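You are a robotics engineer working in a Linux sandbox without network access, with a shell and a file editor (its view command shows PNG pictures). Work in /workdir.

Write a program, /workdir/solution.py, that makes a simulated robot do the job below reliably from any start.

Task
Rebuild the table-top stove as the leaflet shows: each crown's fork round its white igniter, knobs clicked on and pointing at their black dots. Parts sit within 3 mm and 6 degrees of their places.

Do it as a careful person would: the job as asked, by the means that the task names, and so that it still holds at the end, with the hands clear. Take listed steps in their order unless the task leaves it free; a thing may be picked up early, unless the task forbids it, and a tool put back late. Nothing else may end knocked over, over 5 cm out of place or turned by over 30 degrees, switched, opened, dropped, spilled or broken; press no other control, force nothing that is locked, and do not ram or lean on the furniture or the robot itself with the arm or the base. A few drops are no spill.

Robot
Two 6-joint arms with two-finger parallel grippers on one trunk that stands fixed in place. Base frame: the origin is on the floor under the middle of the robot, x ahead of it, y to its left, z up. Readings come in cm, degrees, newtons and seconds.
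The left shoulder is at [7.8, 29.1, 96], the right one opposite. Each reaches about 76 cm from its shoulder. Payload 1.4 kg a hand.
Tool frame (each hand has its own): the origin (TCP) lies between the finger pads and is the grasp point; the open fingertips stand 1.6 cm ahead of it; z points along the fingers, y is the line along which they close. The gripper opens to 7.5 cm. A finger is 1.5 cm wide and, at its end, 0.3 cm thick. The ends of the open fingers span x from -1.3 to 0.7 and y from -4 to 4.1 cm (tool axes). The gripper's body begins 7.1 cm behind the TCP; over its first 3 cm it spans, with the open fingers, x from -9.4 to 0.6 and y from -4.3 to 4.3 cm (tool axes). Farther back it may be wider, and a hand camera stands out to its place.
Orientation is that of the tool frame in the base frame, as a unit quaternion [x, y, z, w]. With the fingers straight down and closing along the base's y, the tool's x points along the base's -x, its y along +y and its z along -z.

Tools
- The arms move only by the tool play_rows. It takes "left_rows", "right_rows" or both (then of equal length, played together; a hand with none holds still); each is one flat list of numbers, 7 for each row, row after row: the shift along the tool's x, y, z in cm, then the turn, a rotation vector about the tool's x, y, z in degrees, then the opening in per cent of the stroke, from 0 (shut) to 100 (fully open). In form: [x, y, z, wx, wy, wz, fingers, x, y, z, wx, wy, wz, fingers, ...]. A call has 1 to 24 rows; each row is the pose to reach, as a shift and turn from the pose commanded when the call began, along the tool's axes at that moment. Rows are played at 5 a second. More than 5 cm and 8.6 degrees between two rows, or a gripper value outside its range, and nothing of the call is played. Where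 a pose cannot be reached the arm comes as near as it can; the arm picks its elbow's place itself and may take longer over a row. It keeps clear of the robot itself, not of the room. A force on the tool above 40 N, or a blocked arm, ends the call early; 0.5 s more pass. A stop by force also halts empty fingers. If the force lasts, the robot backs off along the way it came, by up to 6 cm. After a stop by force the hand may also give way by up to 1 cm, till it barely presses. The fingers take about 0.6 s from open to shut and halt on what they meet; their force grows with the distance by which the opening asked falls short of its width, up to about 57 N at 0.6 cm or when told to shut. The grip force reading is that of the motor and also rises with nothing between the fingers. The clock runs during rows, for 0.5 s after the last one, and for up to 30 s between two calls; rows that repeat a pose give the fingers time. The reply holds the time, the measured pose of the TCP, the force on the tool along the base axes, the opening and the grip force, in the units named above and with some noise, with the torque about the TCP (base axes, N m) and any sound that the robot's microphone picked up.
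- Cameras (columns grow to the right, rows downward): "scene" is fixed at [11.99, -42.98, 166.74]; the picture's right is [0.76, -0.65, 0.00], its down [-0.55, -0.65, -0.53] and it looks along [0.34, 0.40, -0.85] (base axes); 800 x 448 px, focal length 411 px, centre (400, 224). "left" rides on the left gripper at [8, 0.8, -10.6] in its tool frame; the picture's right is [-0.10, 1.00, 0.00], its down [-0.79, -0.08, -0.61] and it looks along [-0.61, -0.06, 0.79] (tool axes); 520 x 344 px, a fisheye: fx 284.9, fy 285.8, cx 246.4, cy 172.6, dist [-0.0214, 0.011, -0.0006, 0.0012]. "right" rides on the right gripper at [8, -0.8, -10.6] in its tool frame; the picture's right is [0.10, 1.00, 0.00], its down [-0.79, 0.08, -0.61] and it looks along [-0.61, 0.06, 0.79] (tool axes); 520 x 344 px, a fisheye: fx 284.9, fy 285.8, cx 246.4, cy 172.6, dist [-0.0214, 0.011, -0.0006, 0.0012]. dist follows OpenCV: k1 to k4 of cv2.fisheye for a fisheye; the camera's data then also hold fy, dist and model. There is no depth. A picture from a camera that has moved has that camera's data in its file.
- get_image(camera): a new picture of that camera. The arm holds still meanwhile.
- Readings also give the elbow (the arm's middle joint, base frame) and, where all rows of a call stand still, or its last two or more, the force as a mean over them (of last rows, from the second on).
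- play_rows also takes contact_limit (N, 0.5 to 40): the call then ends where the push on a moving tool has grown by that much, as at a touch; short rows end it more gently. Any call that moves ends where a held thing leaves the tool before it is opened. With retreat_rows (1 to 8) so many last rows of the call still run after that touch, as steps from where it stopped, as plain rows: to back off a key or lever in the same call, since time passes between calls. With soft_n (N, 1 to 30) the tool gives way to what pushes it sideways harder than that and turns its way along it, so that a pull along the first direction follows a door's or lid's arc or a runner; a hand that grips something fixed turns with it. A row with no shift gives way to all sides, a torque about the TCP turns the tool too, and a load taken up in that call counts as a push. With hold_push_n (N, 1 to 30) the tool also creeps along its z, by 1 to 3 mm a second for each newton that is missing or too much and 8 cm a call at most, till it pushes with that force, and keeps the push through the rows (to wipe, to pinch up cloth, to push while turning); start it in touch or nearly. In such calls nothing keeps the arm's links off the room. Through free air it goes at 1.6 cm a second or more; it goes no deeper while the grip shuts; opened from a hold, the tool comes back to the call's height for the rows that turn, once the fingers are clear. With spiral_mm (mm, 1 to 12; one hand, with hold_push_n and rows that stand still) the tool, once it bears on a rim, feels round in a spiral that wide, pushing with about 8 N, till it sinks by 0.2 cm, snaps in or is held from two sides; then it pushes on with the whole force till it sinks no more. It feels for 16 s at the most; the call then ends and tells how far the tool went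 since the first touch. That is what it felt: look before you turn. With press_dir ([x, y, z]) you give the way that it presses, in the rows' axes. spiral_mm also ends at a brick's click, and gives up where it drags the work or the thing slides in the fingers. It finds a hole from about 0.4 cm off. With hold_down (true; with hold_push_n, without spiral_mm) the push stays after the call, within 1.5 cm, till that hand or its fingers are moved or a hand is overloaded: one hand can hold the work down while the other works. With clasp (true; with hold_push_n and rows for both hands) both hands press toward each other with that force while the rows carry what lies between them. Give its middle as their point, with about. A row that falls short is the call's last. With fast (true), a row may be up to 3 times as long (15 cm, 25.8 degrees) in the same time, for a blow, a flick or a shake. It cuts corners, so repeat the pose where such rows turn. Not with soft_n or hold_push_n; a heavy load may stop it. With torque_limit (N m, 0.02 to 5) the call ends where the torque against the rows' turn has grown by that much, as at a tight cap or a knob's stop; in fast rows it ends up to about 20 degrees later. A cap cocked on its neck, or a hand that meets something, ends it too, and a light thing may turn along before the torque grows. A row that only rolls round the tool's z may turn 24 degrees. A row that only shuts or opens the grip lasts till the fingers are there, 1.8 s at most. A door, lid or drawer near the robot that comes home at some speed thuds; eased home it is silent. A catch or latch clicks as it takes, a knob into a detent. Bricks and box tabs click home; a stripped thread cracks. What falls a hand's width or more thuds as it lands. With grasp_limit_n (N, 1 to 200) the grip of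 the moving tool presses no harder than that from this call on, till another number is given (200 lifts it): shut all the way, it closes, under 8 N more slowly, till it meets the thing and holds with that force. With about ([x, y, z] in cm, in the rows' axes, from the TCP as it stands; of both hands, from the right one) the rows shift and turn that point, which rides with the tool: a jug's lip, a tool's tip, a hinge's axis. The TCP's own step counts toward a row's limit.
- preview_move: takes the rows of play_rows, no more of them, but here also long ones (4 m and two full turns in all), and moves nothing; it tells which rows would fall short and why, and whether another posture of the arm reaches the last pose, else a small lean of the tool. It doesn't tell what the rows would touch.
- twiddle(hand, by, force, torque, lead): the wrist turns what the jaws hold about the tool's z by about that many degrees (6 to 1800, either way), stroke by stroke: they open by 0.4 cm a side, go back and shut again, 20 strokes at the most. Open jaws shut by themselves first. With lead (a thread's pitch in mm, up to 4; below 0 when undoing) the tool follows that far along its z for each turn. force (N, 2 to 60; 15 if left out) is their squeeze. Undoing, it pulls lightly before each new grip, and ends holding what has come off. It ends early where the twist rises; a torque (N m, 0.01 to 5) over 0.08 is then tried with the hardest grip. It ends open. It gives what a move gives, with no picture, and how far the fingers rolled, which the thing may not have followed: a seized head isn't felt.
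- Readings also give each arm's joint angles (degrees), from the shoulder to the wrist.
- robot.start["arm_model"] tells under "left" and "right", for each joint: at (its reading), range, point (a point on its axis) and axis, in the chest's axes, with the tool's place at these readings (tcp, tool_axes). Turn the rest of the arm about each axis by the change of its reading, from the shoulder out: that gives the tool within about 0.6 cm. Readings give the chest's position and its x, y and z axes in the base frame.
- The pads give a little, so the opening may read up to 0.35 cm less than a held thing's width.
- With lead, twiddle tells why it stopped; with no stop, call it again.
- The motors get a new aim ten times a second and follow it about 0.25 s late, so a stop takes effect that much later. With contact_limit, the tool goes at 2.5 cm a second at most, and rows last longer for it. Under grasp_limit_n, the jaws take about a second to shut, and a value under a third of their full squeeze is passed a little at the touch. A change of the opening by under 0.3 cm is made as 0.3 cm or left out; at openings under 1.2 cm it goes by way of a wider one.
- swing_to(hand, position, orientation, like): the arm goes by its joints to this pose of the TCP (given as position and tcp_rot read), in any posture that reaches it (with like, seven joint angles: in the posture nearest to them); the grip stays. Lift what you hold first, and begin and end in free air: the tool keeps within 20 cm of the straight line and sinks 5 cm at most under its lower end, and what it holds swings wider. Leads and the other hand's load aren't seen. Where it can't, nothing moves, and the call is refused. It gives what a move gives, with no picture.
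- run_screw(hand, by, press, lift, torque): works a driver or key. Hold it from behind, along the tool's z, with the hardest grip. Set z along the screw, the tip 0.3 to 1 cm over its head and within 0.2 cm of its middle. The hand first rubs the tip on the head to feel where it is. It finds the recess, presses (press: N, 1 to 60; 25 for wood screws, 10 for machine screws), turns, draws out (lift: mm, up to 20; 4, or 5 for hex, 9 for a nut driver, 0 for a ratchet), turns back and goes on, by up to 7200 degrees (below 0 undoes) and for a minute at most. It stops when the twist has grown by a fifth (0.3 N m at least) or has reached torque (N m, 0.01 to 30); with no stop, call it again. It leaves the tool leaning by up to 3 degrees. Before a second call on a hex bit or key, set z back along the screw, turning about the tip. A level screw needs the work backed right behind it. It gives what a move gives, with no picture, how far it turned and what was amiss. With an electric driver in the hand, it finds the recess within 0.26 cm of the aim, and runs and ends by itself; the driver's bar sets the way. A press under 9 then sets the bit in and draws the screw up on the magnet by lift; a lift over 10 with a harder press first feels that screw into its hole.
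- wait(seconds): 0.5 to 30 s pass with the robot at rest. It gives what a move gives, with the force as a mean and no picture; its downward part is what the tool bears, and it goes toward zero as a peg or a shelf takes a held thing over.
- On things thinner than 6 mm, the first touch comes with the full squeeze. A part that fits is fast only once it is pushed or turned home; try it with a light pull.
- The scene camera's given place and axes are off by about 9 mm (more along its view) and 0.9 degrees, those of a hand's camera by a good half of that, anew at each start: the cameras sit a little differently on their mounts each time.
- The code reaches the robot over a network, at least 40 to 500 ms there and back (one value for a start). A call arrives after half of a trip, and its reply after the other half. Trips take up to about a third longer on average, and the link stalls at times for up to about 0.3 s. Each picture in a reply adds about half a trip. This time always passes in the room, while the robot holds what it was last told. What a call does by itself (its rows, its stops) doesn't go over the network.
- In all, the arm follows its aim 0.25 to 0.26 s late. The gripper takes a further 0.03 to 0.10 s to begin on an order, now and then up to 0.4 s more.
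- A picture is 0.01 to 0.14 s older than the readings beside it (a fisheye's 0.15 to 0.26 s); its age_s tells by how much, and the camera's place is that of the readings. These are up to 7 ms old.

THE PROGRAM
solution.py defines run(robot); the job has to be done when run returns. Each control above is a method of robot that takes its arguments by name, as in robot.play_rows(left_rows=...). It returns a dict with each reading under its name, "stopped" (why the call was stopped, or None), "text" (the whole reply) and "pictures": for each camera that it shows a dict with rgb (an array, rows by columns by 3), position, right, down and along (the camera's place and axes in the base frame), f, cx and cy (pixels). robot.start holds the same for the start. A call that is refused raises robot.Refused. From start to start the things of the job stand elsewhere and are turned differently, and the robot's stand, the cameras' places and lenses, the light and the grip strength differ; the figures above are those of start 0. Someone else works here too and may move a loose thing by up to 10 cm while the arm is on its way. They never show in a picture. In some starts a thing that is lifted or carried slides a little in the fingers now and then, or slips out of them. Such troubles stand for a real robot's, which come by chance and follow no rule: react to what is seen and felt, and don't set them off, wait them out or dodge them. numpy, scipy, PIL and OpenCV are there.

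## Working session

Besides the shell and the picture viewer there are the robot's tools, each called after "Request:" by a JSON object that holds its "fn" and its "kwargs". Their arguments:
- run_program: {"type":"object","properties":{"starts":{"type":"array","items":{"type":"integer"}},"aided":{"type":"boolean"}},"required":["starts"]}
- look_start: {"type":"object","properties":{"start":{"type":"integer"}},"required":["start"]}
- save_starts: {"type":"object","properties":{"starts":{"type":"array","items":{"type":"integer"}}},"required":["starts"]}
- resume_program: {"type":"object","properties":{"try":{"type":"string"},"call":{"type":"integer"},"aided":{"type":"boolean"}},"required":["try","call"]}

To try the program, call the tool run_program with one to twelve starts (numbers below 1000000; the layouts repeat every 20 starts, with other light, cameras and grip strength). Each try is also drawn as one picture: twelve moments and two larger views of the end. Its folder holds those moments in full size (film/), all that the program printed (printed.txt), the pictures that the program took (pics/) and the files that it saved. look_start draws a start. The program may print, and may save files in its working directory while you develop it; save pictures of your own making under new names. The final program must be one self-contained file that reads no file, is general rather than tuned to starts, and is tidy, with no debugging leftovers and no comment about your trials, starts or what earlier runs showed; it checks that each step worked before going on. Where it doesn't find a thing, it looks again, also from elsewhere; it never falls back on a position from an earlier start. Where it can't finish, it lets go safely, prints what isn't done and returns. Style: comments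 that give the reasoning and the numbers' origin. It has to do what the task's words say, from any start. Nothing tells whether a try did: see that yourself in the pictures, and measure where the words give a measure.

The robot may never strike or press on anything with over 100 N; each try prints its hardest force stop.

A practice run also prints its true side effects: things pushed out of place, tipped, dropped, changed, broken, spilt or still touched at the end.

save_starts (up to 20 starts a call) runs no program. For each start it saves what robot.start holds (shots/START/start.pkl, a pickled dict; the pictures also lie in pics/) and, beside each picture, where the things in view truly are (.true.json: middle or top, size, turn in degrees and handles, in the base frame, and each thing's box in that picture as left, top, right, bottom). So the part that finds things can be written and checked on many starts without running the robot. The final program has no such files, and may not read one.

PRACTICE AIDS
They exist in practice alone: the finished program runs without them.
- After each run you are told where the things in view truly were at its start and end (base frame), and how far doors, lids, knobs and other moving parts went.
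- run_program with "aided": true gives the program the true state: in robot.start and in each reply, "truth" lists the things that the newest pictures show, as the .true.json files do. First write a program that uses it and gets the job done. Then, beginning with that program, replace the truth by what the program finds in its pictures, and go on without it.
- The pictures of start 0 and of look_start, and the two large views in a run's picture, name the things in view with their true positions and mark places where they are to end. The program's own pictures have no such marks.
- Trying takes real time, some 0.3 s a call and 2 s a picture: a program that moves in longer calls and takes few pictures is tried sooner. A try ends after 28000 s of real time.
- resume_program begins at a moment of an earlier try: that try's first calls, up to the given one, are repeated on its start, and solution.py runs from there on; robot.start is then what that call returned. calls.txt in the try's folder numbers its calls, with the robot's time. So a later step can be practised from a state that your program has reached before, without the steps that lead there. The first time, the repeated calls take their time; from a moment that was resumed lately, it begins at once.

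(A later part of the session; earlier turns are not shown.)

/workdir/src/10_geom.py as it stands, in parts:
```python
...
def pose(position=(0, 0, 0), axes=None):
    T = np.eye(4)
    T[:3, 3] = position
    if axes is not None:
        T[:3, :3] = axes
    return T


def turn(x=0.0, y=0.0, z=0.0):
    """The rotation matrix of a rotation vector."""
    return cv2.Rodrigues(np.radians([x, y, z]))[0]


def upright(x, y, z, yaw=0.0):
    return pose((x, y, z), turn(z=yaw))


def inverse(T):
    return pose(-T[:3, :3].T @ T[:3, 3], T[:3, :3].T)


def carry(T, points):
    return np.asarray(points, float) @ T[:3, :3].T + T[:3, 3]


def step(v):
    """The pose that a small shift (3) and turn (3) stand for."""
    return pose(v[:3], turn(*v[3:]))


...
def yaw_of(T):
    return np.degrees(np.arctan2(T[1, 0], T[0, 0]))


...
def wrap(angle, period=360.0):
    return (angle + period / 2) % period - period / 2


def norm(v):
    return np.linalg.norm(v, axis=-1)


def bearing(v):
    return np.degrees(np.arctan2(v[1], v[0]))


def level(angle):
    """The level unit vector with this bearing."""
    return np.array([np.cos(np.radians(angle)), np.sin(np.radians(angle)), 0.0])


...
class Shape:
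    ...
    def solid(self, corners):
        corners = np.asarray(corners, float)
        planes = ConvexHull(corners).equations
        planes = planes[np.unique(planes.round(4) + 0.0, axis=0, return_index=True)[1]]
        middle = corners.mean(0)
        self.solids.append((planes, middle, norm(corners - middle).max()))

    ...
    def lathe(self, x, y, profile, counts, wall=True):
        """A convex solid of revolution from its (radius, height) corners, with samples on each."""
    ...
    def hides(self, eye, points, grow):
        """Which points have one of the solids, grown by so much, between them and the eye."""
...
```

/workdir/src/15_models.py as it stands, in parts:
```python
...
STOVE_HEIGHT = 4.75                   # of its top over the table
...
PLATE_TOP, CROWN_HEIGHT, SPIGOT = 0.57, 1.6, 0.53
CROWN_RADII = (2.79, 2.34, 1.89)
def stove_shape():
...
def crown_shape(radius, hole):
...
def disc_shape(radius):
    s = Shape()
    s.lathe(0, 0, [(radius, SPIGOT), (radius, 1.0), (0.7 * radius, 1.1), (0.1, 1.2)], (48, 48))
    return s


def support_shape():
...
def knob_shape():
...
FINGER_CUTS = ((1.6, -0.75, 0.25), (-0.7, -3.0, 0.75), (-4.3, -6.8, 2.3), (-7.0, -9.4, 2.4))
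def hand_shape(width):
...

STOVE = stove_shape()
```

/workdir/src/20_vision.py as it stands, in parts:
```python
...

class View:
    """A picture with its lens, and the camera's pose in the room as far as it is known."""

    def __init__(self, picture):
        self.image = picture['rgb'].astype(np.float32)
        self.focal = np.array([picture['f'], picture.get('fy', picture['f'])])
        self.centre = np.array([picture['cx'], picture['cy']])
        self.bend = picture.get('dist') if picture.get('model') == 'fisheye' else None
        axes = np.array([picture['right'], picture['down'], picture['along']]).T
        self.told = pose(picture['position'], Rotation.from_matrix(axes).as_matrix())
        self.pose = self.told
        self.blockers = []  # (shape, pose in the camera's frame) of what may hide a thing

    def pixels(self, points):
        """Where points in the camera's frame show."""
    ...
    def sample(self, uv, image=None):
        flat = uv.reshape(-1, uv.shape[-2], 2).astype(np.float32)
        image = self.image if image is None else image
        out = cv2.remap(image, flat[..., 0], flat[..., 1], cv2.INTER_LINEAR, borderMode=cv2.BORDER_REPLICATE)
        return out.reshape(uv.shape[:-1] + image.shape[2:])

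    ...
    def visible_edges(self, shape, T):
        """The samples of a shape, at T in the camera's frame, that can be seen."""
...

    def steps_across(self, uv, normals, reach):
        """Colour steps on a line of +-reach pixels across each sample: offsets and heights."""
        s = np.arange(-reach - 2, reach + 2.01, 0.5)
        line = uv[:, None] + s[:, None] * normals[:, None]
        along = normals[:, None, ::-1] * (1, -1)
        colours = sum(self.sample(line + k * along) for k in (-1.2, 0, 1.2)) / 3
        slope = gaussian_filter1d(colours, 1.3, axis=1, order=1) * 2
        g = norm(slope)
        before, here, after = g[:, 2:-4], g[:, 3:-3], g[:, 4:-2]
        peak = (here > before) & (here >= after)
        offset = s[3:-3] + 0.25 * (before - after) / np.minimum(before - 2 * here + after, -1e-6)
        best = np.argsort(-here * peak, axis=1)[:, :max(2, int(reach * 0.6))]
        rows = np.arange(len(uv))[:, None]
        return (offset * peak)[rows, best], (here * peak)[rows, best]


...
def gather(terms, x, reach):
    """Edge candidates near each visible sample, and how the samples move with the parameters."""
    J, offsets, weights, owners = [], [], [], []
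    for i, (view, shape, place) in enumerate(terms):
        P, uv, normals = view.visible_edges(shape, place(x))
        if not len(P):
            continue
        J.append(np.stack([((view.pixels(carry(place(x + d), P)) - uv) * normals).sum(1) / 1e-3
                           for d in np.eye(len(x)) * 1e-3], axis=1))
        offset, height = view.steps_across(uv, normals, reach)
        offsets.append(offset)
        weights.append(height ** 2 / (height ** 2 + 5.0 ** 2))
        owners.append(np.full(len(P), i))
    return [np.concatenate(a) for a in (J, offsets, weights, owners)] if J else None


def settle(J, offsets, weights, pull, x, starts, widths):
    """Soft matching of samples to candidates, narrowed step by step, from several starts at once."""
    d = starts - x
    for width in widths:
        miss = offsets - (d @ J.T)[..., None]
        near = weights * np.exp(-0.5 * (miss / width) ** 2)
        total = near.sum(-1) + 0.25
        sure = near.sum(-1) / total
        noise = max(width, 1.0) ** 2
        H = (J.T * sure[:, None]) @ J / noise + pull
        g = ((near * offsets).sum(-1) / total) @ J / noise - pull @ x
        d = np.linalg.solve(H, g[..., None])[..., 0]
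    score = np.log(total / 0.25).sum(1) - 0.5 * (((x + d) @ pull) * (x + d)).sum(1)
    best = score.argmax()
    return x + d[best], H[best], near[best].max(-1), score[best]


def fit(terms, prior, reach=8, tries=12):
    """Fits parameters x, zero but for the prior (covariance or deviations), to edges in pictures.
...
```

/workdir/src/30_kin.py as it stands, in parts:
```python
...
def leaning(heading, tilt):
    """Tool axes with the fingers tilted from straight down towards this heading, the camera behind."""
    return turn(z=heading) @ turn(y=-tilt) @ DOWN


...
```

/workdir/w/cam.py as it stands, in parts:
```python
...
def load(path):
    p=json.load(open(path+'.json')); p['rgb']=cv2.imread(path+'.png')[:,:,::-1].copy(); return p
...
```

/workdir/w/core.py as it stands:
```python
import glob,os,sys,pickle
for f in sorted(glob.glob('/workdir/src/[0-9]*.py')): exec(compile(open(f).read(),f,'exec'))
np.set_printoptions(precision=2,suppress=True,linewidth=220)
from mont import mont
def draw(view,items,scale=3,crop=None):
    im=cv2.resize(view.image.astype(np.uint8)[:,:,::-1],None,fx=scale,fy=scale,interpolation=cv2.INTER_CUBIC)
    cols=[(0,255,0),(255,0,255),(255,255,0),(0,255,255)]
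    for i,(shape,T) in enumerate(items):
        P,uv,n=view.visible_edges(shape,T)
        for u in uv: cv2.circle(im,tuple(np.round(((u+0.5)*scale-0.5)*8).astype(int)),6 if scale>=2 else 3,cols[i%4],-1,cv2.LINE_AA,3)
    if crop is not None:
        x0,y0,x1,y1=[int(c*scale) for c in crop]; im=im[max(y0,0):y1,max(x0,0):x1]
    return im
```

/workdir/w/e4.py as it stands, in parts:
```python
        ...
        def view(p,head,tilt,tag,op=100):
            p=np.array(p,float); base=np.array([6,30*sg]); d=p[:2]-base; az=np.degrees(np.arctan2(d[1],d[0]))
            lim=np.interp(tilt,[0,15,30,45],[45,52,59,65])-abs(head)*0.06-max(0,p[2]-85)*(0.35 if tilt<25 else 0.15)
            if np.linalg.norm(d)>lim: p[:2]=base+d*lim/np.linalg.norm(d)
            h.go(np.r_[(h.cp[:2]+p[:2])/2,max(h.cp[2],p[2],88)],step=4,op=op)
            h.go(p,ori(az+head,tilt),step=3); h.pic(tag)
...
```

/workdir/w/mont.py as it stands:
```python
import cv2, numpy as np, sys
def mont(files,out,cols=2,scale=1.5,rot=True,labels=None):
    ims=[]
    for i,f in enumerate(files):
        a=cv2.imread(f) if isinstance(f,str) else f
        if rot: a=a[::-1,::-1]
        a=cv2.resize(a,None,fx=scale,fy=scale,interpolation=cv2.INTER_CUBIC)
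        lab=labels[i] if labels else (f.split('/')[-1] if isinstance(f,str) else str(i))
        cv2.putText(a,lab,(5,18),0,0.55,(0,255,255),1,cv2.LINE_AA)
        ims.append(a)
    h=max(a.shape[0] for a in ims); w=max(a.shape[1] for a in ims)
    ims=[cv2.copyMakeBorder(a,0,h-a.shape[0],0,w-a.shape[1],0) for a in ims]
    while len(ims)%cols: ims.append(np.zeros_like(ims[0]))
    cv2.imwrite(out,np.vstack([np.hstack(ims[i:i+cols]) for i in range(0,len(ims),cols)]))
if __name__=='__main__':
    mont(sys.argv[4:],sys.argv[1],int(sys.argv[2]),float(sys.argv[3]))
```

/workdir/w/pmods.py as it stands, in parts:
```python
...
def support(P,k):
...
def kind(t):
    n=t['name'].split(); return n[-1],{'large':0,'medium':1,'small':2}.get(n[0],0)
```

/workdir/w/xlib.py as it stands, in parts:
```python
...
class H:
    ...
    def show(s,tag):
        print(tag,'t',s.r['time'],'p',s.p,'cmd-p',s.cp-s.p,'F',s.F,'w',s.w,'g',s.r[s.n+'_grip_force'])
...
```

View /workdir/w/a.png

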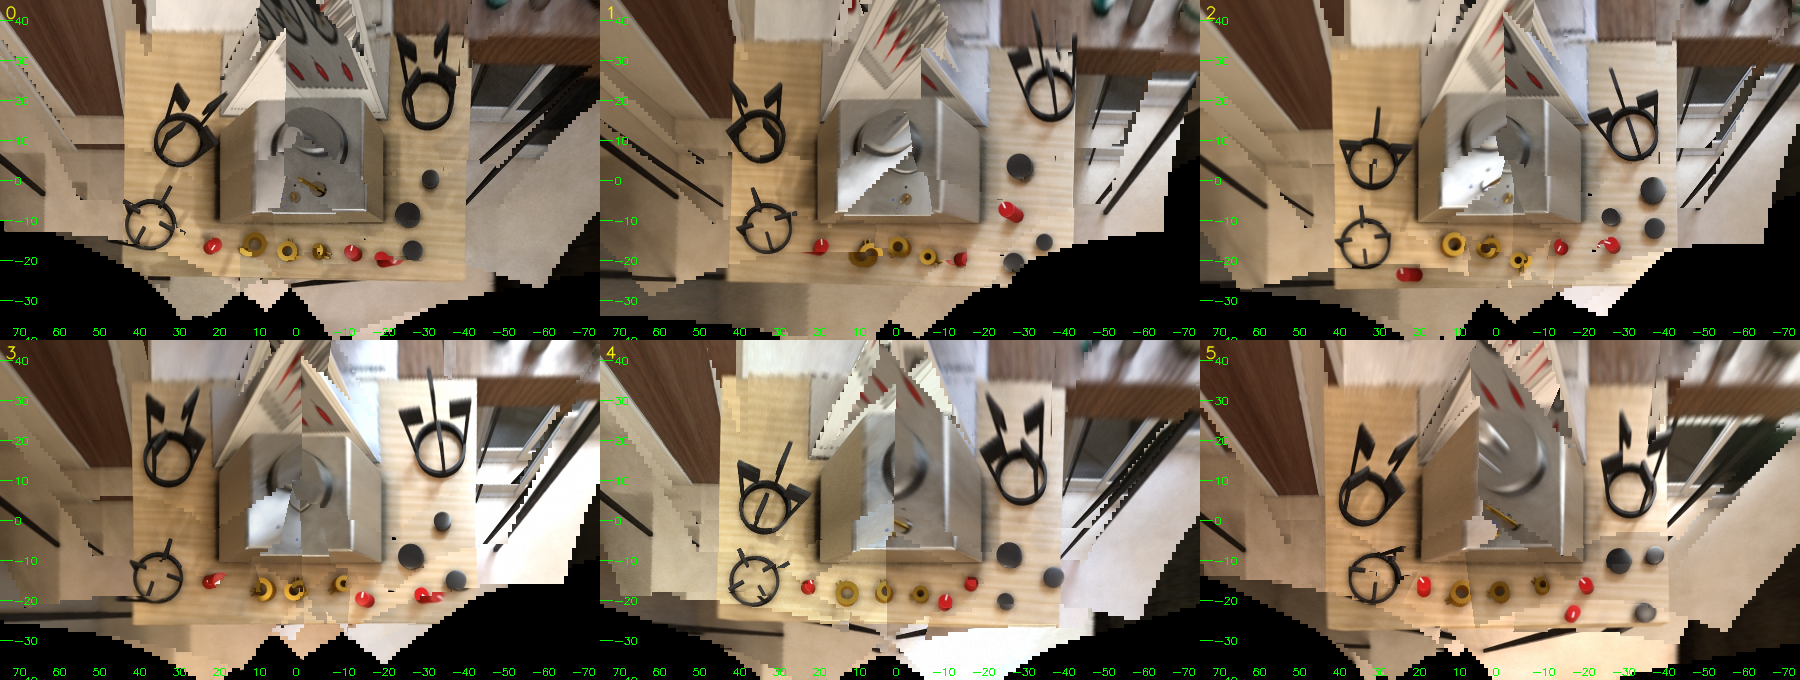

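```bash
cd /workdir && python3 - <<'E'
v=open('src/20_vision.py').read()
v=v.replace("""        self.pose = self.told
        self.blockers = []  # (shape, pose in the camera's frame) of what may hide a thing
""","""        self.room = None    # the stove's frame as seen from the camera
        self.blockers = []  # (shape, pose in the camera's frame) of what may hide a thing
        smooth = cv2.GaussianBlur(self.image, (0, 0), 0.8)
        gy, gx = np.gradient(smooth, axis=(0, 1))
        tensor = np.stack([(gx * gx).sum(2), (gx * gy).sum(2), (gy * gy).sum(2)], axis=2)
        # Direction and strength of the edges; the strength levels off, so that faint edges count too.
        self.grain = tensor / (tensor[..., :1] + tensor[..., 2:] + FAINT_STEP ** 2)
""")
v=v.replace("class View:",'FAINT_STEP = 5.0  # grey levels per pixel: above the grain of the wood and of the cameras\n\n\nclass View:')
v=v.replace("(height ** 2 + 5.0 ** 2)","(height ** 2 + FAINT_STEP ** 2)")
v=v.replace("and the camera's pose in the room as far as it is known.","and what is known of the camera's place.")
v=v.replace("noise = max(width, 1.0) ** 2","noise = 3 * max(width, 1.0) ** 2  # neighbouring samples err together")
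v=v.replace("""    def steps_across(""",'''    def agreement(self, shape, T):
        """How well the picture's edges agree with a shape at T; each sample without an edge counts against."""
        _, uv, n = self.visible_edges(shape, T)
        if not len(uv):
            return 0.0
        xx, xy, yy = self.sample(uv, self.grain).T
        return ((xx - yy) * (n[:, 0] ** 2 - n[:, 1] ** 2) + 4 * xy * n[:, 0] * n[:, 1] - 0.15).sum()

    def colours(self, points):
        """The logarithms of red, green and blue at those points (camera's frame) that can be seen."""
        points = points[self.free(points)]
        return np.log(self.sample(self.pixels(points)) + 8) if len(points) else np.zeros((0, 3))

    def ring_scores(self, area, z, templates, cell=0.2):
        """The places on a level plane where the edges run in circles, for each set of radii.

        area is (x from, x to, y from, y to). Gives lists of (score, x, y), the best first.
        """
        x, y = np.meshgrid(np.arange(*area[:2], 4 * cell), np.arange(*area[2:], 4 * cell), indexing='ij')
        points = carry(self.room, np.stack([x, y, np.full_like(x, z)], axis=2))
        free = self.free(points.reshape(-1, 3)).reshape(x.shape)
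        rows, columns = np.indices((4 * x.shape[0] - 3, 4 * x.shape[1] - 3), np.float32) / 4
        uv, free = (cv2.remap(a.astype(np.float32), columns, rows, cv2.INTER_LINEAR) for a in (self.pixels(points), free))
        (ux, vx), (uy, vy) = (np.moveaxis(np.gradient(uv, axis=k), 2, 0) for k in (0, 1))
        xx, xy, yy = np.moveaxis(self.sample(uv, self.grain), 2, 0)
        a = xx * ux * ux + 2 * xy * ux * vx + yy * vx * vx
        b = xx * ux * uy + xy * (ux * vy + uy * vx) + yy * vx * vy
        c = xx * uy * uy + 2 * xy * uy * vy + yy * vy * vy
        strength = (xx + yy) / (a + c + 1e-9) * (free > 0.9)
        found = []
        for radii in templates:
            half = int(max(radii) / cell) + 3
            dx, dy = (np.indices((2 * half + 1,) * 2) - half) * cell
            ring = sum(np.exp(-0.5 * ((np.hypot(dx, dy) - r) / (0.6 * cell)) ** 2) / r for r in radii)
            angle = 2 * np.arctan2(dy, dx)
            score = (cv2.filter2D((a - c) * strength, -1, ring * np.cos(angle), borderType=cv2.BORDER_CONSTANT)
                     + cv2.filter2D(2 * b * strength, -1, ring * np.sin(angle), borderType=cv2.BORDER_CONSTANT)) / ring.sum()
            i, j = np.nonzero((score == cv2.dilate(score, np.ones((15, 15)))) & (score > 0.22))
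            found.append(sorted(zip(score[i, j], area[0] + i * cell, area[2] + j * cell), reverse=True))
        return found

    def steps_across(''')
open('src/20_vision.py','w').write(v)
E
cat > src/25_parts.py <<'E'


# ----------------------------------------------------------------------------------------------
# The kinds of part, and finding them in a picture.
# ----------------------------------------------------------------------------------------------

class Kind:
    """What the parts of one kind share; the subclasses hold the figures for each family."""

    period = 360      # the turn about its axis after which a part looks the same; 0 for any turn
    fork = 0.0        # how far something stands out beyond the radius
    inset = 0.0       # how far from the axis, towards the hand, the fingers take it
    squeeze = 40      # N
    approach = 0.8    # gap between the part and each open finger

    def __init__(self, name, shape, radius, rings):
        self.name, self.shape, self.radius, self.rings = name, shape, radius, rings
        self.width = 2 * radius  # between the fingers

    def skin(self, eye):
        """Points on the part that show its own colour to an eye at this place."""
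        facing = bearing(eye) + np.linspace(-65, 65, 9)
        return np.array([self.radius * level(a) + (0, 0, share * self.height) for a in facing for share in (0.25, 0.85)])

    def tint(self, view, T):
        """The part's colour over that of its surroundings, as logarithms, or None if either is hidden."""
        own = view.colours(carry(T, self.skin(inverse(T)[:3, 3])))
        around = view.colours(carry(T, [(self.radius + 1.8) * level(a) for a in range(0, 360, 15)]))
        return np.median(own, 0) - np.median(around, 0) if min(len(own), len(around)) >= 4 else None


class Crown(Kind):
    height, ring_height, fork, tips = CROWN_HEIGHT, CROWN_HEIGHT, 1.3, 0.5

    def coloured(self, red, green, blue):
        return red - blue > 0.25 and red - green < 0.55


class Disc(Kind):
    height, ring_height, period, tips = 1.2, 1.0, 0, 0.2

    def skin(self, eye):
        return np.array([share * self.radius * level(a) + (0, 0, 1.1) for a in range(0, 360, 30) for share in (0.3, 0.7)])

    def coloured(self, red, green, blue):
        return green < -0.35 and red - blue < 0.15 or red - blue < -0.15


class Support(Kind):
    height, ring_height, period, inset, tips, squeeze, approach = 4.2, 0.71, 90, 4.3, 2.6, 200, 1.2

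    def __init__(self, *figures):
        super().__init__(*figures)
        self.width = 0.6  # it is taken by one of its four bars

    def skin(self, eye):
        return np.array([5.75 * level(a) + (0, 0, 0.4) for a in range(0, 360, 10)])

    def coloured(self, red, green, blue):
        return green < -0.4


class Knob(Kind):
    height, ring_height, tips = 2.4, 2.37, 0.8

    def coloured(self, red, green, blue):
        return red - green > 0.55


SIZES = ('large', 'medium', 'small')
CROWNS = [Crown(f'{size} crown', crown_shape(radius, hole), radius, (radius, hole))
          for size, radius, hole in zip(SIZES, CROWN_RADII, (1.57, 1.21, 0.855))]
DISCS = [Disc(f'{size} disc', disc_shape(radius), radius, (radius,)) for size, radius in zip(SIZES, (2.93, 2.48, 2.02))]
SUPPORT = Support('pan support', support_shape(), 6.1, (5.4, 6.1))
KNOB = Knob('knob', knob_shape(), 1.745, (1.585,))
KINDS = [*CROWNS, *DISCS, SUPPORT, KNOB]
TABLE = (-29, 33, -48, 48)  # the table's top round the stove, with a few cm to spare


class Part:
    """A part as one picture shows it: pose in the stove's frame, share of its edges found, their number."""

    def __init__(self, kind, place, support=1.0, count=0, distance=0.0):
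        self.kind, self.place, self.support, self.count, self.distance = kind, place, support, count, distance

    def apart(self, other):
        return norm(self.place[:2, 3] - other.place[:2, 3])


def refine(view, kind, place, prior, reach=8):
    """Fits a part near this pose. prior is over shifts and turns along the part's own axes."""
    T = view.room @ place
    match = fit([(view, kind.shape, lambda x: T @ step(x))], prior, reach)
    return Part(kind, place @ step(match.x), match.support[0], match.count[0], norm(T[:3, 3]))


def best_turn(view, kind, place):
    """The same pose, turned about the part's axis to where its fork, mark or bars show."""
    turns = [place @ upright(0, 0, 0, yaw) for yaw in np.arange(0, max(kind.period, 1), 5)]
    return max(turns, key=lambda T: view.agreement(kind.shape, view.room @ T))


def standing(view, kind, x, y, z):
    """The part that stands upright near this place, at any turn, or None if the picture doesn't bear it out."""
    tint = kind.tint(view, view.room @ upright(x, y, z))
    if tint is None or not kind.coloured(*tint):
        return None
    part = refine(view, kind, upright(x, y, z), (0.3, 0.3, 0.1, 0.3, 0.3, 0.01), 5)
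    part = refine(view, kind, best_turn(view, kind, part.place), (0.2, 0.2, 0.1, 0.3, 0.3, 3), 4)
    part.tint = tint
    return part
E
cat > w/t5.py <<'E'
from core import *
import time
G4,Ts=pickle.load(open('g4.pkl','rb')); F,M=pickle.load(open('f2.pkl','rb'))
A0={h:inverse(step(np.array(a))) for h,a in {'left':[8,.79,-10.56,-28.49,-31.37,91.78],'right':[7.91,-.77,-10.73,-30.59,-27.74,81.1]}.items()}
def truths(T):
    St=upright(*T[0]['centre'][:2],74+STOVE_HEIGHT,T[0]['yaw']+90); out=[]
    for t in T[1:]:
        k=[k for k in KINDS if all(w in t['name'] for w in k.name.split())]
        if not k: continue
        k=k[0]; yaw=t['yaw']+(90 if k.period==360 else 0); c=np.r_[t['centre'][:2],t['foot_top_z'][0]]
        if isinstance(k,Crown): c+=0.6*level(yaw)
        out.append(Part(k,inverse(St)@upright(*c,yaw)))
    return out
LEAF=Shape(); LEAF.solid([(x,y,z) for y in(-21,21) for x,z in((15,-4.75),(34,-4.75),(25,21))])
def allviews():
  for run in sorted(glob.glob('../runs/006_*')):
    L=pickle.load(open(run+'/log.pkl','rb')); tr=truths(L[0]['truth'])
    for e in L:
        if 'pic' in e and e.get('hand'):
            h=e['hand']; T,sup,cnt=Ts[run,h,e['tag']]
            if cnt<200: continue
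            v=View(e['pic']); v.room=T@pose((.146,0,0)); v.blockers=[(hand_shape(e['r'][h+'_width']),A0[h]@M[run[-7:]+h]),(STOVE,v.room),(LEAF,v.room)]; v.key=(run[-7:],h,e['tag'])
            yield v,tr
if __name__=='__main__':
    rec=[]; vis=[]; t0=time.time(); n=0
    for v,tr in allviews():
        if v.key[2] not in('high','high2','v1','v8','v11','v12','v13','v15'): continue
        n+=1; found=[]
        for fam in (CROWNS,DISCS,[SUPPORT],[KNOB]):
            for k,cands in zip(fam,v.ring_scores(TABLE,fam[0].ring_height-STOVE_HEIGHT,[k.rings for k in fam])):
                for sc,x,y in cands[:6]:
                    p=standing(v,k,x,y,-STOVE_HEIGHT)
                    if p is None: continue
                    t=min(tr,key=p.apart); ok=t.kind is k and p.apart(t)<1.2
                    found.append(t if ok else None)
                    rec.append(dict(key=v.key,kind=k.name,ok=ok,near=t.kind.name if p.apart(t)<2 else '',sc=sc,sup=p.support,cnt=p.count,tint=p.tint,d=p.distance,err=p.place[:3,3]-t.place[:3,3],yaw=wrap(yaw_of(p.place)-yaw_of(t.place),k.period or 1),xy=p.place[:2,3]))
        for t in tr:
            f=v.free(carry(v.room@t.place,t.kind.shape.points)).mean()
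            if f>.8: vis.append(dict(key=v.key,kind=t.kind.name,found=any(a is t for a in found),d=norm((v.room@t.place)[:3,3]),tint=t.kind.tint(v,v.room@t.place)))
    print('time/view',(time.time()-t0)/n); pickle.dump((rec,vis),open('det.pkl','wb'))
E
cat > w/t6.py <<'E'
from core import *
rec,vis=pickle.load(open('det.pkl','rb')); pc=lambda a:np.percentile(a,[0,5,50,95,100]) if len(a) else ''
for fam in('crown','disc','support','knob'):
    print('==',fam)
    for lo,hi in((0,25),(25,35),(35,45),(45,99)):
        V=[r for r in vis if fam in r['kind'] and lo<=r['d']<hi]; R=[r for r in rec if fam in r['kind'] and r['ok'] and lo<=r['d']<hi]
        if R: print(lo,'found',sum(r['found'] for r in V),'/',len(V),'sup',pc([r['sup'] for r in R]),'sc',pc([r['sc'] for r in R]),'yaw>12:',sum(abs(r['yaw'])>12 for r in R),'err',np.std([r['err'] for r in R],0))
    R=[r for r in rec if fam in r['kind'] and r['ok']]; t=np.array([r['tint'] for r in R]); print('tint r-b',pc(t[:,0]-t[:,2]),'r-g',pc(t[:,0]-t[:,1]),'g',pc(t[:,1]))
    R=[r for r in rec if fam in r['kind'] and not r['ok'] and fam not in r['near']]; print('false',len(R),[(r['kind'][:1],r['near'],round(r['sup'],2),int(r['cnt']),int(r['d']),r['xy'].round().tolist()) for r in sorted(R,key=lambda r:-r['sup'])[:6]])
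    R=[r for r in rec if fam in r['kind'] and not r['ok'] and fam in r['near']]; print('wrong size',len(R),pc([r['sup'] for r in R]))
    print('missed',[(r['key'],int(r['d']),None if r['tint'] is None else r['tint'].round(2).tolist()) for r in vis if fam in r['kind'] and not r['found'] and r['d']<40][:5])
E
cd w && python3 t5.py && python3 t6.py | sed 's/np.float64//g'
```

```text
time/view 0.6200108256521104
== crown
0 found 5 / 5 sup [0.67 0.69 0.78 0.89 0.9 ] sc [0.56 0.56 0.62 0.82 0.85] yaw>12: 0 err [0.12 0.09 0.05]
25 found 34 / 34 sup [0.72 0.74 0.83 0.91 0.92] sc [0.45 0.51 0.8  0.91 0.91] yaw>12: 13 err [0.1  0.1  0.03]
35 found 61 / 61 sup [0.63 0.7  0.81 0.9  0.95] sc [0.32 0.49 0.81 0.92 0.95] yaw>12: 12 err [0.09 0.13 0.02]
45 found 18 / 18 sup [0.72 0.73 0.8  0.91 0.95] sc [0.59 0.62 0.85 0.93 0.93] yaw>12: 5 err [0.09 0.27 0.01]
tint r-b [0.3  0.54 0.96 1.26 1.4 ] r-g [0.08 0.12 0.19 0.29 0.33] g [-1.09 -0.79 -0.58 -0.36 -0.31]
false 25 [('l', 'large disc', (0.49), 114, 29, [2.0, -30.0]), ('s', 'small disc', (0.48), 114, 19, [-2.0, -36.0]), ('s', '', (0.46), 138, 59, [-13.0, -27.0]), ('l', 'large disc', (0.46), 111, 17, [-4.0, -38.0]), ('s', 'small disc', (0.45), 127, 39, [-2.0, -36.0]), ('m', 'knob', (0.44), 118, 50, [-17.0, 23.0])]
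wrong size 124 [0.25 0.27 0.38 0.48 0.59]
missed []
== disc
0 found 18 / 18 sup [0.71 0.72 0.82 0.9  0.92] sc [0.33 0.35 0.68 0.83 0.84] yaw>12: 0 err [0.15 0.09 0.06]
25 found 13 / 14 sup [0.64 0.71 0.81 0.93 0.96] sc [0.49 0.51 0.8  0.92 0.93] yaw>12: 0 err [0.13 0.08 0.04]
35 found 12 / 12 sup [0.66 0.68 0.79 0.9  0.92] sc [0.53 0.54 0.88 0.95 0.96] yaw>12: 0 err [0.17 0.09 0.03]
45 found 42 / 42 sup [0.63 0.68 0.79 0.93 0.95] sc [0.34 0.55 0.8  0.88 0.93] yaw>12: 0 err [0.2  0.2  0.06]
tint r-b [-0.4  -0.35 -0.2  -0.09 -0.02] r-g [-0.27 -0.13 -0.07 -0.01  0.05] g [-1.33 -1.28 -0.75 -0.48 -0.21]
false 148 [('s', '', (0.78), 83, 86, [17.0, -34.0]), ('s', '', (0.73), 82, 92, [15.0, -39.0]), ('s', '', (0.72), 82, 92, [15.0, 42.0]), ('s', '', (0.7), 82, 88, [12.0, 39.0]), ('s', '', (0.68), 82, 71, [11.0, 41.0]), ('s', '', (0.65), 83, 68, [11.0, 41.0])]
wrong size 142 [0.2  0.27 0.44 0.63 0.76]
missed [(('_start4', 'right', 'v1'), 30, [-0.4300000071525574, -0.3799999952316284, -0.23000000417232513])]
== support
0 found 6 / 7 sup [0.67 0.68 0.71 0.76 0.77] sc [0.26 0.3  0.38 0.48 0.5 ] yaw>12: 0 err [0.12 0.06 0.05]
25 found 11 / 13 sup [0.39 0.45 0.72 0.79 0.8 ] sc [0.3  0.33 0.56 0.73 0.75] yaw>12: 0 err [0.26 0.11 0.07]
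35 found 13 / 16 sup [0.37 0.39 0.65 0.76 0.79] sc [0.29 0.38 0.66 0.77 0.78] yaw>12: 0 err [0.19 0.3  0.07]
45 found 24 / 62 sup [0.43 0.51 0.63 0.73 0.78] sc [0.23 0.33 0.76 0.8  0.81] yaw>12: 0 err [0.28 0.18 0.06]
tint r-b [-0.38 -0.34 -0.05  0.15  0.25] r-g [-0.14 -0.1  -0.01  0.06  0.11] g [-1.77 -1.6  -1.22 -0.49 -0.43]
false 10 [('p', '', (0.43), 182, 61, [25.0, -41.0]), ('p', '', (0.4), 400, 61, [19.0, -37.0]), ('p', '', (0.35), 302, 60, [12.0, 28.0]), ('p', '', (0.35), 371, 58, [26.0, -47.0]), ('p', '', (0.34), 272, 67, [13.0, 38.0]), ('p', '', (0.33), 302, 45, [26.0, -25.0])]
wrong size 8 [0.35 0.35 0.39 0.65 0.66]
missed [(('_start2', 'left', 'v12'), 33, [-1.4700000286102295, -1.3700000047683716, -1.159999966621399]), (('_start2', 'right', 'v1'), 37, [-1.1299999952316284, -1.0700000524520874, -0.949999988079071]), (('_start7', 'right', 'v12'), 37, [-1.3700000047683716, -1.25, -1.090000033378601]), (('_start7', 'right', 'v13'), 29, [-1.440000057220459, -1.440000057220459, -1.399999976158142]), (('_start9', 'left', 'v13'), 24, [-1.6299999952316284, -1.600000023841858, -1.3700000047683716])]
== knob
0 found 12 / 14 sup [0.74 0.75 0.82 0.88 0.89] sc [0.55 0.61 0.71 0.77 0.77] yaw>12: 0 err [0.13 0.13 0.05]
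25 found 14 / 15 sup [0.73 0.76 0.81 0.9  0.93] sc [0.5  0.59 0.73 0.78 0.81] yaw>12: 0 err [0.14 0.15 0.04]
35 found 24 / 24 sup [0.71 0.74 0.84 0.91 0.91] sc [0.59 0.67 0.72 0.81 0.83] yaw>12: 0 err [0.14 0.12 0.02]
45 found 24 / 32 sup [0.68 0.73 0.81 0.89 0.9 ] sc [0.53 0.54 0.69 0.8  0.83] yaw>12: 6 err [0.13 0.12 0.02]
tint r-b [0.7  0.86 1.13 1.33 1.43] r-g [0.6  0.77 1.07 1.26 1.28] g [-1.76 -1.65 -1.42 -1.04 -0.81]
false 0 []
wrong size 0 
missed [(('_start4', 'left', 'v11'), 21, [-0.1599999964237213, -0.8899999856948853, -0.9700000286102295]), (('_start4', 'right', 'v11'), 24, [-0.20999999344348907, -1.2200000286102295, -1.190000057220459]), (('_start9', 'right', 'v8'), 34, [-0.20999999344348907, -1.350000023841858, -1.190000057220459])]
```

```bash
cd /workdir/w && cat > t7.py <<'E'
from t5 import *
rec,vis=pickle.load(open('det.pkl','rb'))
bad=[r for r in rec if 'crown' in r['kind'] and r['ok'] and abs(r['yaw'])>12 and r['d']<42]; print([int(r['yaw']) for r in bad])
want={}
for r in bad[::2][:12]: want.setdefault(r['key'],[]).append((r['kind'],r['yaw']))
for r in [r for r in vis if r['kind']=='knob' and not r['found'] and r['d']<40]: want.setdefault(r['key'],[]).append((r['kind'],r['d']))
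ims=[];lab=[]
for v,tr in allviews():
    for name,yaw in want.get(v.key,[]):
        t=min([t for t in tr if t.kind.name==name],key=lambda t:abs(norm((v.room@t.place)[:3,3])-yaw)); T=v.room@t.place; c=v.pixels(T[:3,3]); r=5.5*285/norm(T[:3,3])
        ims.append(cv2.resize(cv2.getRectSubPix(v.image[:,:,::-1].astype(np.uint8),(int(2*r),)*2,tuple(map(float,c))),(240,240),interpolation=2)); lab.append(f'{name} {yaw:.0f}')
mont(ims,'a.png',6,1,labels=lab)
E
python3 t7.py
```

```text
[49, 55, -33, 70, -13, -41, -67, 28, 38, 163, 61, 147, 172, -27, -41, 26, -19, -129, 178, -21, 80, -70, -17]
```

View /workdir/w/a.png

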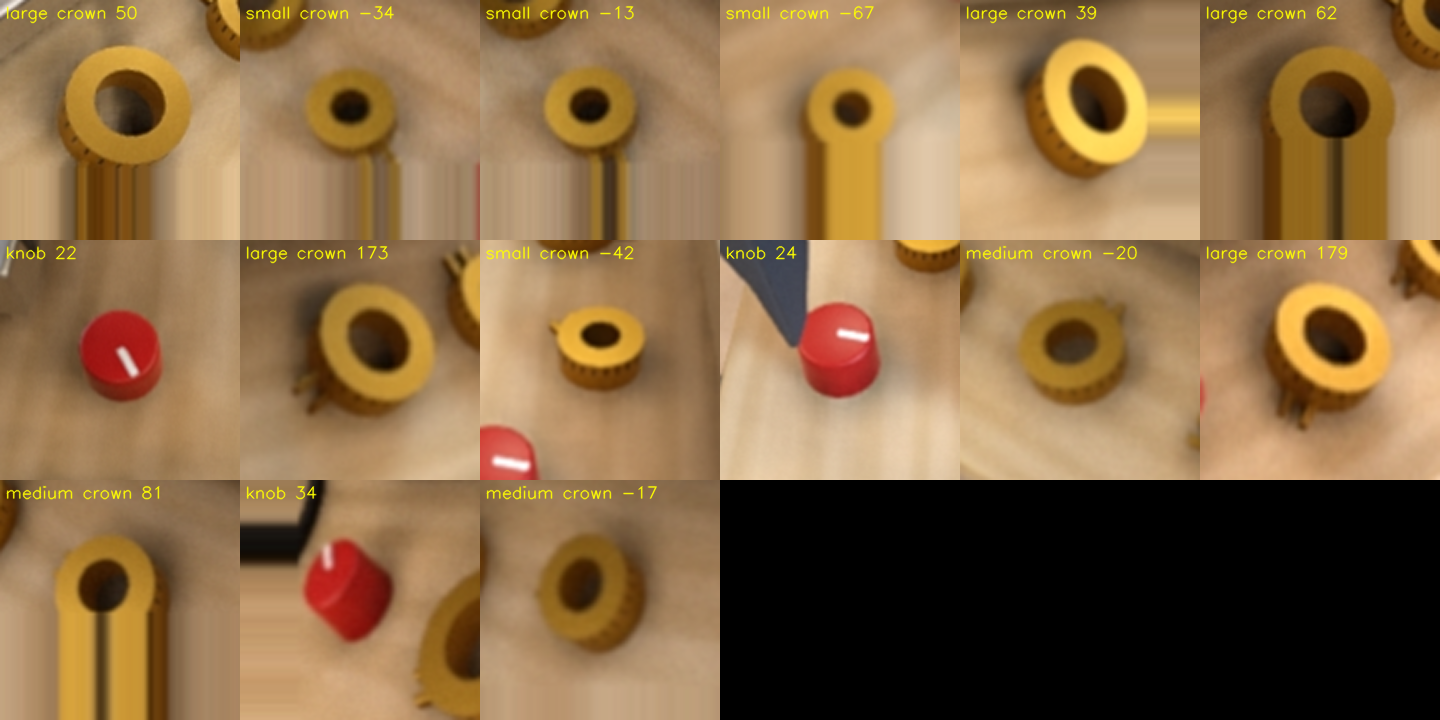

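```bash
cd /workdir && python3 - <<'E'
v=open('src/20_vision.py').read()
a=v.index("    def agreement("); b=v.index("    def colours(")
v=v[:a]+v[b:]
v=v.replace('''        """The logarithms of red, green and blue at those points (camera's frame) that can be seen."""
        points = points[self.free(points)]
        return np.log(self.sample(self.pixels(points)) + 8) if len(points) else np.zeros((0, 3))
''','''        """The logarithms of red, green and blue at points (camera's frame), and which of them show."""
        return np.log(self.sample(self.pixels(points)) + 8), self.free(points)
''')
v=v.replace("""            half = int(max(radii) / cell) + 3
""","""            half = int(1.15 * max(radii) / cell) + 3
""").replace("ring = sum(np.exp(-0.5 * ((np.hypot(dx, dy) - r) / (0.6 * cell)) ** 2) / r for r in radii)","ring = sum(np.exp(-0.5 * ((np.hypot(dx, dy) - r) / max(0.6 * cell, 0.05 * r)) ** 2) / r for r in radii)").replace("score > 0.22","score > 0.15")
open('src/20_vision.py','w').write(v)
s=open('src/25_parts.py').read()
s=s.replace('''        own = view.colours(carry(T, self.skin(inverse(T)[:3, 3])))
        around = view.colours(carry(T, [(self.radius + 1.8) * level(a) for a in range(0, 360, 15)]))
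        return np.median(own, 0) - np.median(around, 0) if min(len(own), len(around)) >= 4 else None
''','''        own, shows = view.colours(carry(T, self.skin(inverse(T)[:3, 3])))
        around, clear = view.colours(carry(T, [(self.radius + 1.8) * level(a) for a in range(0, 360, 15)]))
        return np.median(own[shows], 0) - np.median(around[clear], 0) if min(shows.sum(), clear.sum()) >= 4 else None

    def best_turn(self, view, T):
        """The turn about the part's axis at which its fork, mark or bars show, and how plainly they do."""
        yaws = np.arange(0, self.period, 3.0)
        points = np.vstack([self.marker() @ turn(z=yaw).T for yaw in yaws])
        colours, shows = view.colours(carry(T, points))
        shows &= ~self.body.hides(inverse(T)[:3, 3], points, 0)
        if not shows.any():
            return 0.0, 0.0
        value = colours @ self.marker_colour
        # A turn that hides the marker scores 0, and so wins if the marker shows nowhere.
        score = (np.clip(value - np.median(value[shows]) - 0.12, -0.15, 0.5) * shows).reshape(len(yaws), -1).mean(1)
        best = gaussian_filter1d(score, 1.0, mode='wrap').argmax()
        return yaws[best], score[best]

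    def grip(self, heading, tilt):
        """The tool's pose in the part's frame for taking it with this heading and tilt."""
        axes = leaning(heading, tilt)
        # Upright pads take a part by their middle, those at 45 degrees right over their lowest corner.
        back = self.inset + 0.7 * max(0.0, 1 - tilt / 45)
        return pose((0, 0, self.tips) - back * level(heading) - axes @ FINGER_CORNER, axes)

    def grip_cost(self, heading):
        """The cost of taking it with this heading in its own frame."""
        return 0.0
''')
s=s.replace("""        self.width = 2 * radius  # between the fingers
""","""        self.width = 2 * radius  # between the fingers
        self.body = Shape()
        self.body.lathe(0, 0, [(radius, 0), (radius, self.ring_height)], ())
""")
s=s.replace("""CROWN_HEIGHT, 1.3, 0.5

""","""CROWN_HEIGHT, 1.3, 0.5
    marker_colour = (1, 0, -1)  # brass is yellower than wood

    def marker(self):
        return np.array([(-self.radius - x, y, 0.3) for x in (0.35, 0.65, 0.95) for y in (-0.55, 0.55)])

    def grip_cost(self, heading):
        aside = abs(wrap(heading, 180))  # at 90 degrees a finger would close on the fork
        return 0.0 if aside < 40 else 2.0 if aside < 50 else np.inf

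""")
s=s.replace("""2.6, 200, 1.2

""","""2.6, 200, 1.2
    marker_colour = (0, -0.5, 0)  # black bars

""").replace("""    def skin(self, eye):
        return np.array([5.75""","""    def marker(self):
        return np.array([r * level(a) + (0, 0, 3.75) for r in (3, 4, 5, 5.7) for a in (45, 135, 225, 315)])

    def grip_cost(self, heading):
        return 0.0 if abs(wrap(heading - 45, 90)) < 1 else np.inf

    def skin(self, eye):
        return np.array([5.75""")
s=s.replace("""2.4, 2.37, 0.8

""","""2.4, 2.37, 0.8
    marker_colour = (0, 1, 0)  # white on red

    def marker(self):
        return np.array([(x, 0, 2.42) for x in (0.5, 0.75, 1.0, 1.25)])

""")
s=s[:s.index("class Part:")]+'''class Part:
    """A part at a pose in the stove's frame, and how well a picture bore that out."""

    def __init__(self, kind, place, support=1.0, shown=1.0, distance=0.0):
        self.kind, self.place = kind, place
        self.support, self.shown, self.distance = support, shown, distance  # shares of its edges; cm
        self.turn_seen = True

    def apart(self, other):
        return norm(self.place[:2, 3] - other.place[:2, 3])


def shown(view, kind, place):
    """The share of a part at this pose that lies in the picture and behind nothing else."""
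    return view.free(carry(view.room @ place, kind.shape.points[::2]), but=kind.shape).mean()


def refine(view, kind, place, prior, reach):
    """Fits a part near this pose. prior is over shifts and turns along the part's own axes."""
    T = view.room @ place
    match = fit([(view, kind.shape, lambda x: T @ step(x))], prior, reach)
    place = place @ step(match.x)
    return Part(kind, place, match.support[0], shown(view, kind, place), norm(T[:3, 3]))


def standing(view, kind, place):
    """The part that stands near this pose, at any turn, or None if the colours there are wrong."""
    tint = kind.tint(view, view.room @ place)
    if tint is None or not kind.coloured(*tint):
        return None
    part = refine(view, kind, place, (0.4, 0.4, 0.1, 0.3, 0.3, 0.01), 6)
    if kind.period:
        yaw, plain = kind.best_turn(view, view.room @ part.place)
        part = refine(view, kind, part.place @ upright(0, 0, 0, yaw), (0.2, 0.2, 0.1, 0.3, 0.3, 2), 4)
        part.turn_seen = plain > 0.08
    return part


def detect(view, z=-STOVE_HEIGHT, area=TABLE, kinds=KINDS):
    """All parts that a picture shows standing at this height, near enough to tell their sizes apart."""
    found = []
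    for ring_height in {kind.ring_height for kind in kinds}:
        family = [kind for kind in kinds if kind.ring_height == ring_height]
        for kind, spots in zip(family, view.ring_scores(area, z + ring_height, [kind.rings for kind in family])):
            near = [upright(x, y, z) for _, x, y in spots if norm(carry(view.room, (x, y, z))) < 52]
            found += [standing(view, kind, place) for place in near[:14]]
    parts = []
    for part in sorted((p for p in found if p and p.support > 0.55 and p.shown > 0.5),
                       key=lambda p: -p.support - (p.kind is SUPPORT)):
        if all(part.apart(other) > 0.8 * (part.kind.radius + other.kind.radius) for other in parts):
            parts.append(part)
    return parts
'''
open('src/25_parts.py','w').write(s)
m=open('src/15_models.py').read()
m=m.replace("STOVE = stove_shape()\n",'''def hand_points(width):
    """Points on the outside of the hand, in the tool's frame, and the radius of a ball round each."""
    z = np.array([1.6, 0.6, -0.7, -1.9, -3.1, -4.3, -5.9])
    back, thick = (np.interp(-z, -np.array(FINGER_CUTS)[:, 0], np.array(FINGER_CUTS)[:, k]) for k in (1, 2))
    balls = [np.c_[x + 0 * z, side * (width / 2 + y + 0 * z), z, 0 * z] for side in (-1, 1)
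             for x, y in ((0.65, thick), (back / 2, thick / 2), (back, 0.25))]
    balls += [[(x, y, -7.4, 1.5) for x in (-0.6, -4, -7.9) for y in (-4.7, -2, 2, 4.7)]]
    balls += [[(3, 0, -12, 1.2), (6, 0, -12, 1.2), (8.9, -0.8, -11.8, 1.65), (8.9, 0.8, -11.8, 1.65)]]  # the camera
    balls += [[(-4.4, 0, -12, 4.5), (-4.4, 0, -16.6, 4.5)]]
    balls = np.vstack(balls)
    return balls[:, :3], balls[:, 3]


def leaflet_shape():
    s = Shape()
    s.solid([(x, y, z) for y in (-21, 21) for x, z in ((15, -STOVE_HEIGHT), (34, -STOVE_HEIGHT), (25, 21))])
    return s


FINGER_CORNER = np.array([0.65, 0.0, 1.6])  # the lowest point of a finger that tilts forward
STOVE, LEAFLET = stove_shape(), leaflet_shape()
''')
open('src/15_models.py','w').write(m)
t=open('w/t5.py').read()
t=t[:t.index("if __name__")]+'''if __name__=='__main__':
    import collections
    st=collections.Counter(); t0=time.time(); n=0
    for v,tr in allviews():
        if v.key[2] not in('high','high2','v1','v8','v11','v12','v13','v15'): continue
        n+=1; found=[]
        for p in detect(v):
            t=min(tr,key=p.apart); ok=t.kind is p.kind and p.apart(t)<1.2; fam=type(p.kind).__name__
            if ok:
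                found.append(t); e=abs(wrap(yaw_of(p.place)-yaw_of(t.place),p.kind.period or 1))
                st[fam,'seen' if p.turn_seen else 'guess','<4' if e<4 else '<12' if e<12 else '<40' if e<40 else 'bad']+=1
            else: print('false',v.key,p.kind.name,t.kind.name,round(p.apart(t),1),round(p.support,2),round(p.shown,2),int(p.distance))
        for t in tr:
            if shown(v,t.kind,t.place)>.8 and norm((v.room@t.place)[:3,3])<48 and not any(a is t for a in found): print('miss',v.key,t.kind.name,int(norm((v.room@t.place)[:3,3])),round(shown(v,t.kind,t.place),2))
    print('time/view',(time.time()-t0)/n,sorted(st.items()))
'''
open('w/t5.py','w').write(t)
E
mv src/30_kin.py src/12_kin.py; cd w && python3 t5.py
```

```text
false ('_start1', 'right', 'v1') small disc pan support 7.8 0.62 0.75 51
false ('_start1', 'right', 'v1') small disc pan support 6.6 0.6 1.0 50
false ('_start1', 'right', 'v13') medium disc pan support 8.8 0.56 1.0 45
miss ('_start1', 'right', 'v13') pan support 38 1.0
false ('start13', 'left', 'high') large disc medium disc 0.8 0.56 0.56 51
miss ('start13', 'left', 'high') pan support 45 0.81
miss ('start13', 'right', 'v1') pan support 45 0.8
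miss ('_start2', 'left', 'high2') pan support 46 1.0
miss ('_start2', 'left', 'v12') pan support 33 1.0
miss ('_start2', 'left', 'v13') pan support 25 0.89
false ('_start2', 'right', 'v13') small disc pan support 10.4 0.6 0.54 38
miss ('_start4', 'left', 'v11') knob 21 1.0
false ('_start4', 'right', 'v1') medium disc pan support 7.8 0.55 0.81 48
miss ('_start4', 'right', 'v1') small disc 30 0.94
miss ('_start4', 'right', 'v1') pan support 42 0.99
false ('_start4', 'right', 'v11') medium disc large disc 0.4 0.55 0.54 21
miss ('_start4', 'right', 'v11') knob 24 0.88
miss ('_start7', 'left', 'v12') pan support 29 0.98
false ('_start7', 'left', 'v13') small disc pan support 17.9 0.55 0.77 37
miss ('_start7', 'right', 'v13') pan support 29 0.93
miss ('_start7', 'right', 'v15') pan support 47 1.0
miss ('_start9', 'left', 'v1') pan support 37 1.0
miss ('_start9', 'left', 'v11') pan support 22 0.83
miss ('_start9', 'left', 'v12') pan support 20 0.88
miss ('_start9', 'left', 'v13') pan support 24 0.9
miss ('_start9', 'right', 'v1') pan support 39 1.0
miss ('_start9', 'right', 'v15') pan support 45 1.0
time/view 0.4231883242160459 [(('Crown', 'guess', '<12'), 1), (('Crown', 'guess', '<4'), 1), (('Crown', 'guess', '<40'), 4), (('Crown', 'guess', 'bad'), 15), (('Crown', 'seen', '<12'), 8), (('Crown', 'seen', '<4'), 101), (('Crown', 'seen', '<40'), 2), (('Disc', 'seen', '<4'), 70), (('Knob', 'seen', '<12'), 18), (('Knob', 'seen', '<4'), 53), (('Knob', 'seen', '<40'), 1), (('Support', 'seen', '<4'), 41)]
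```

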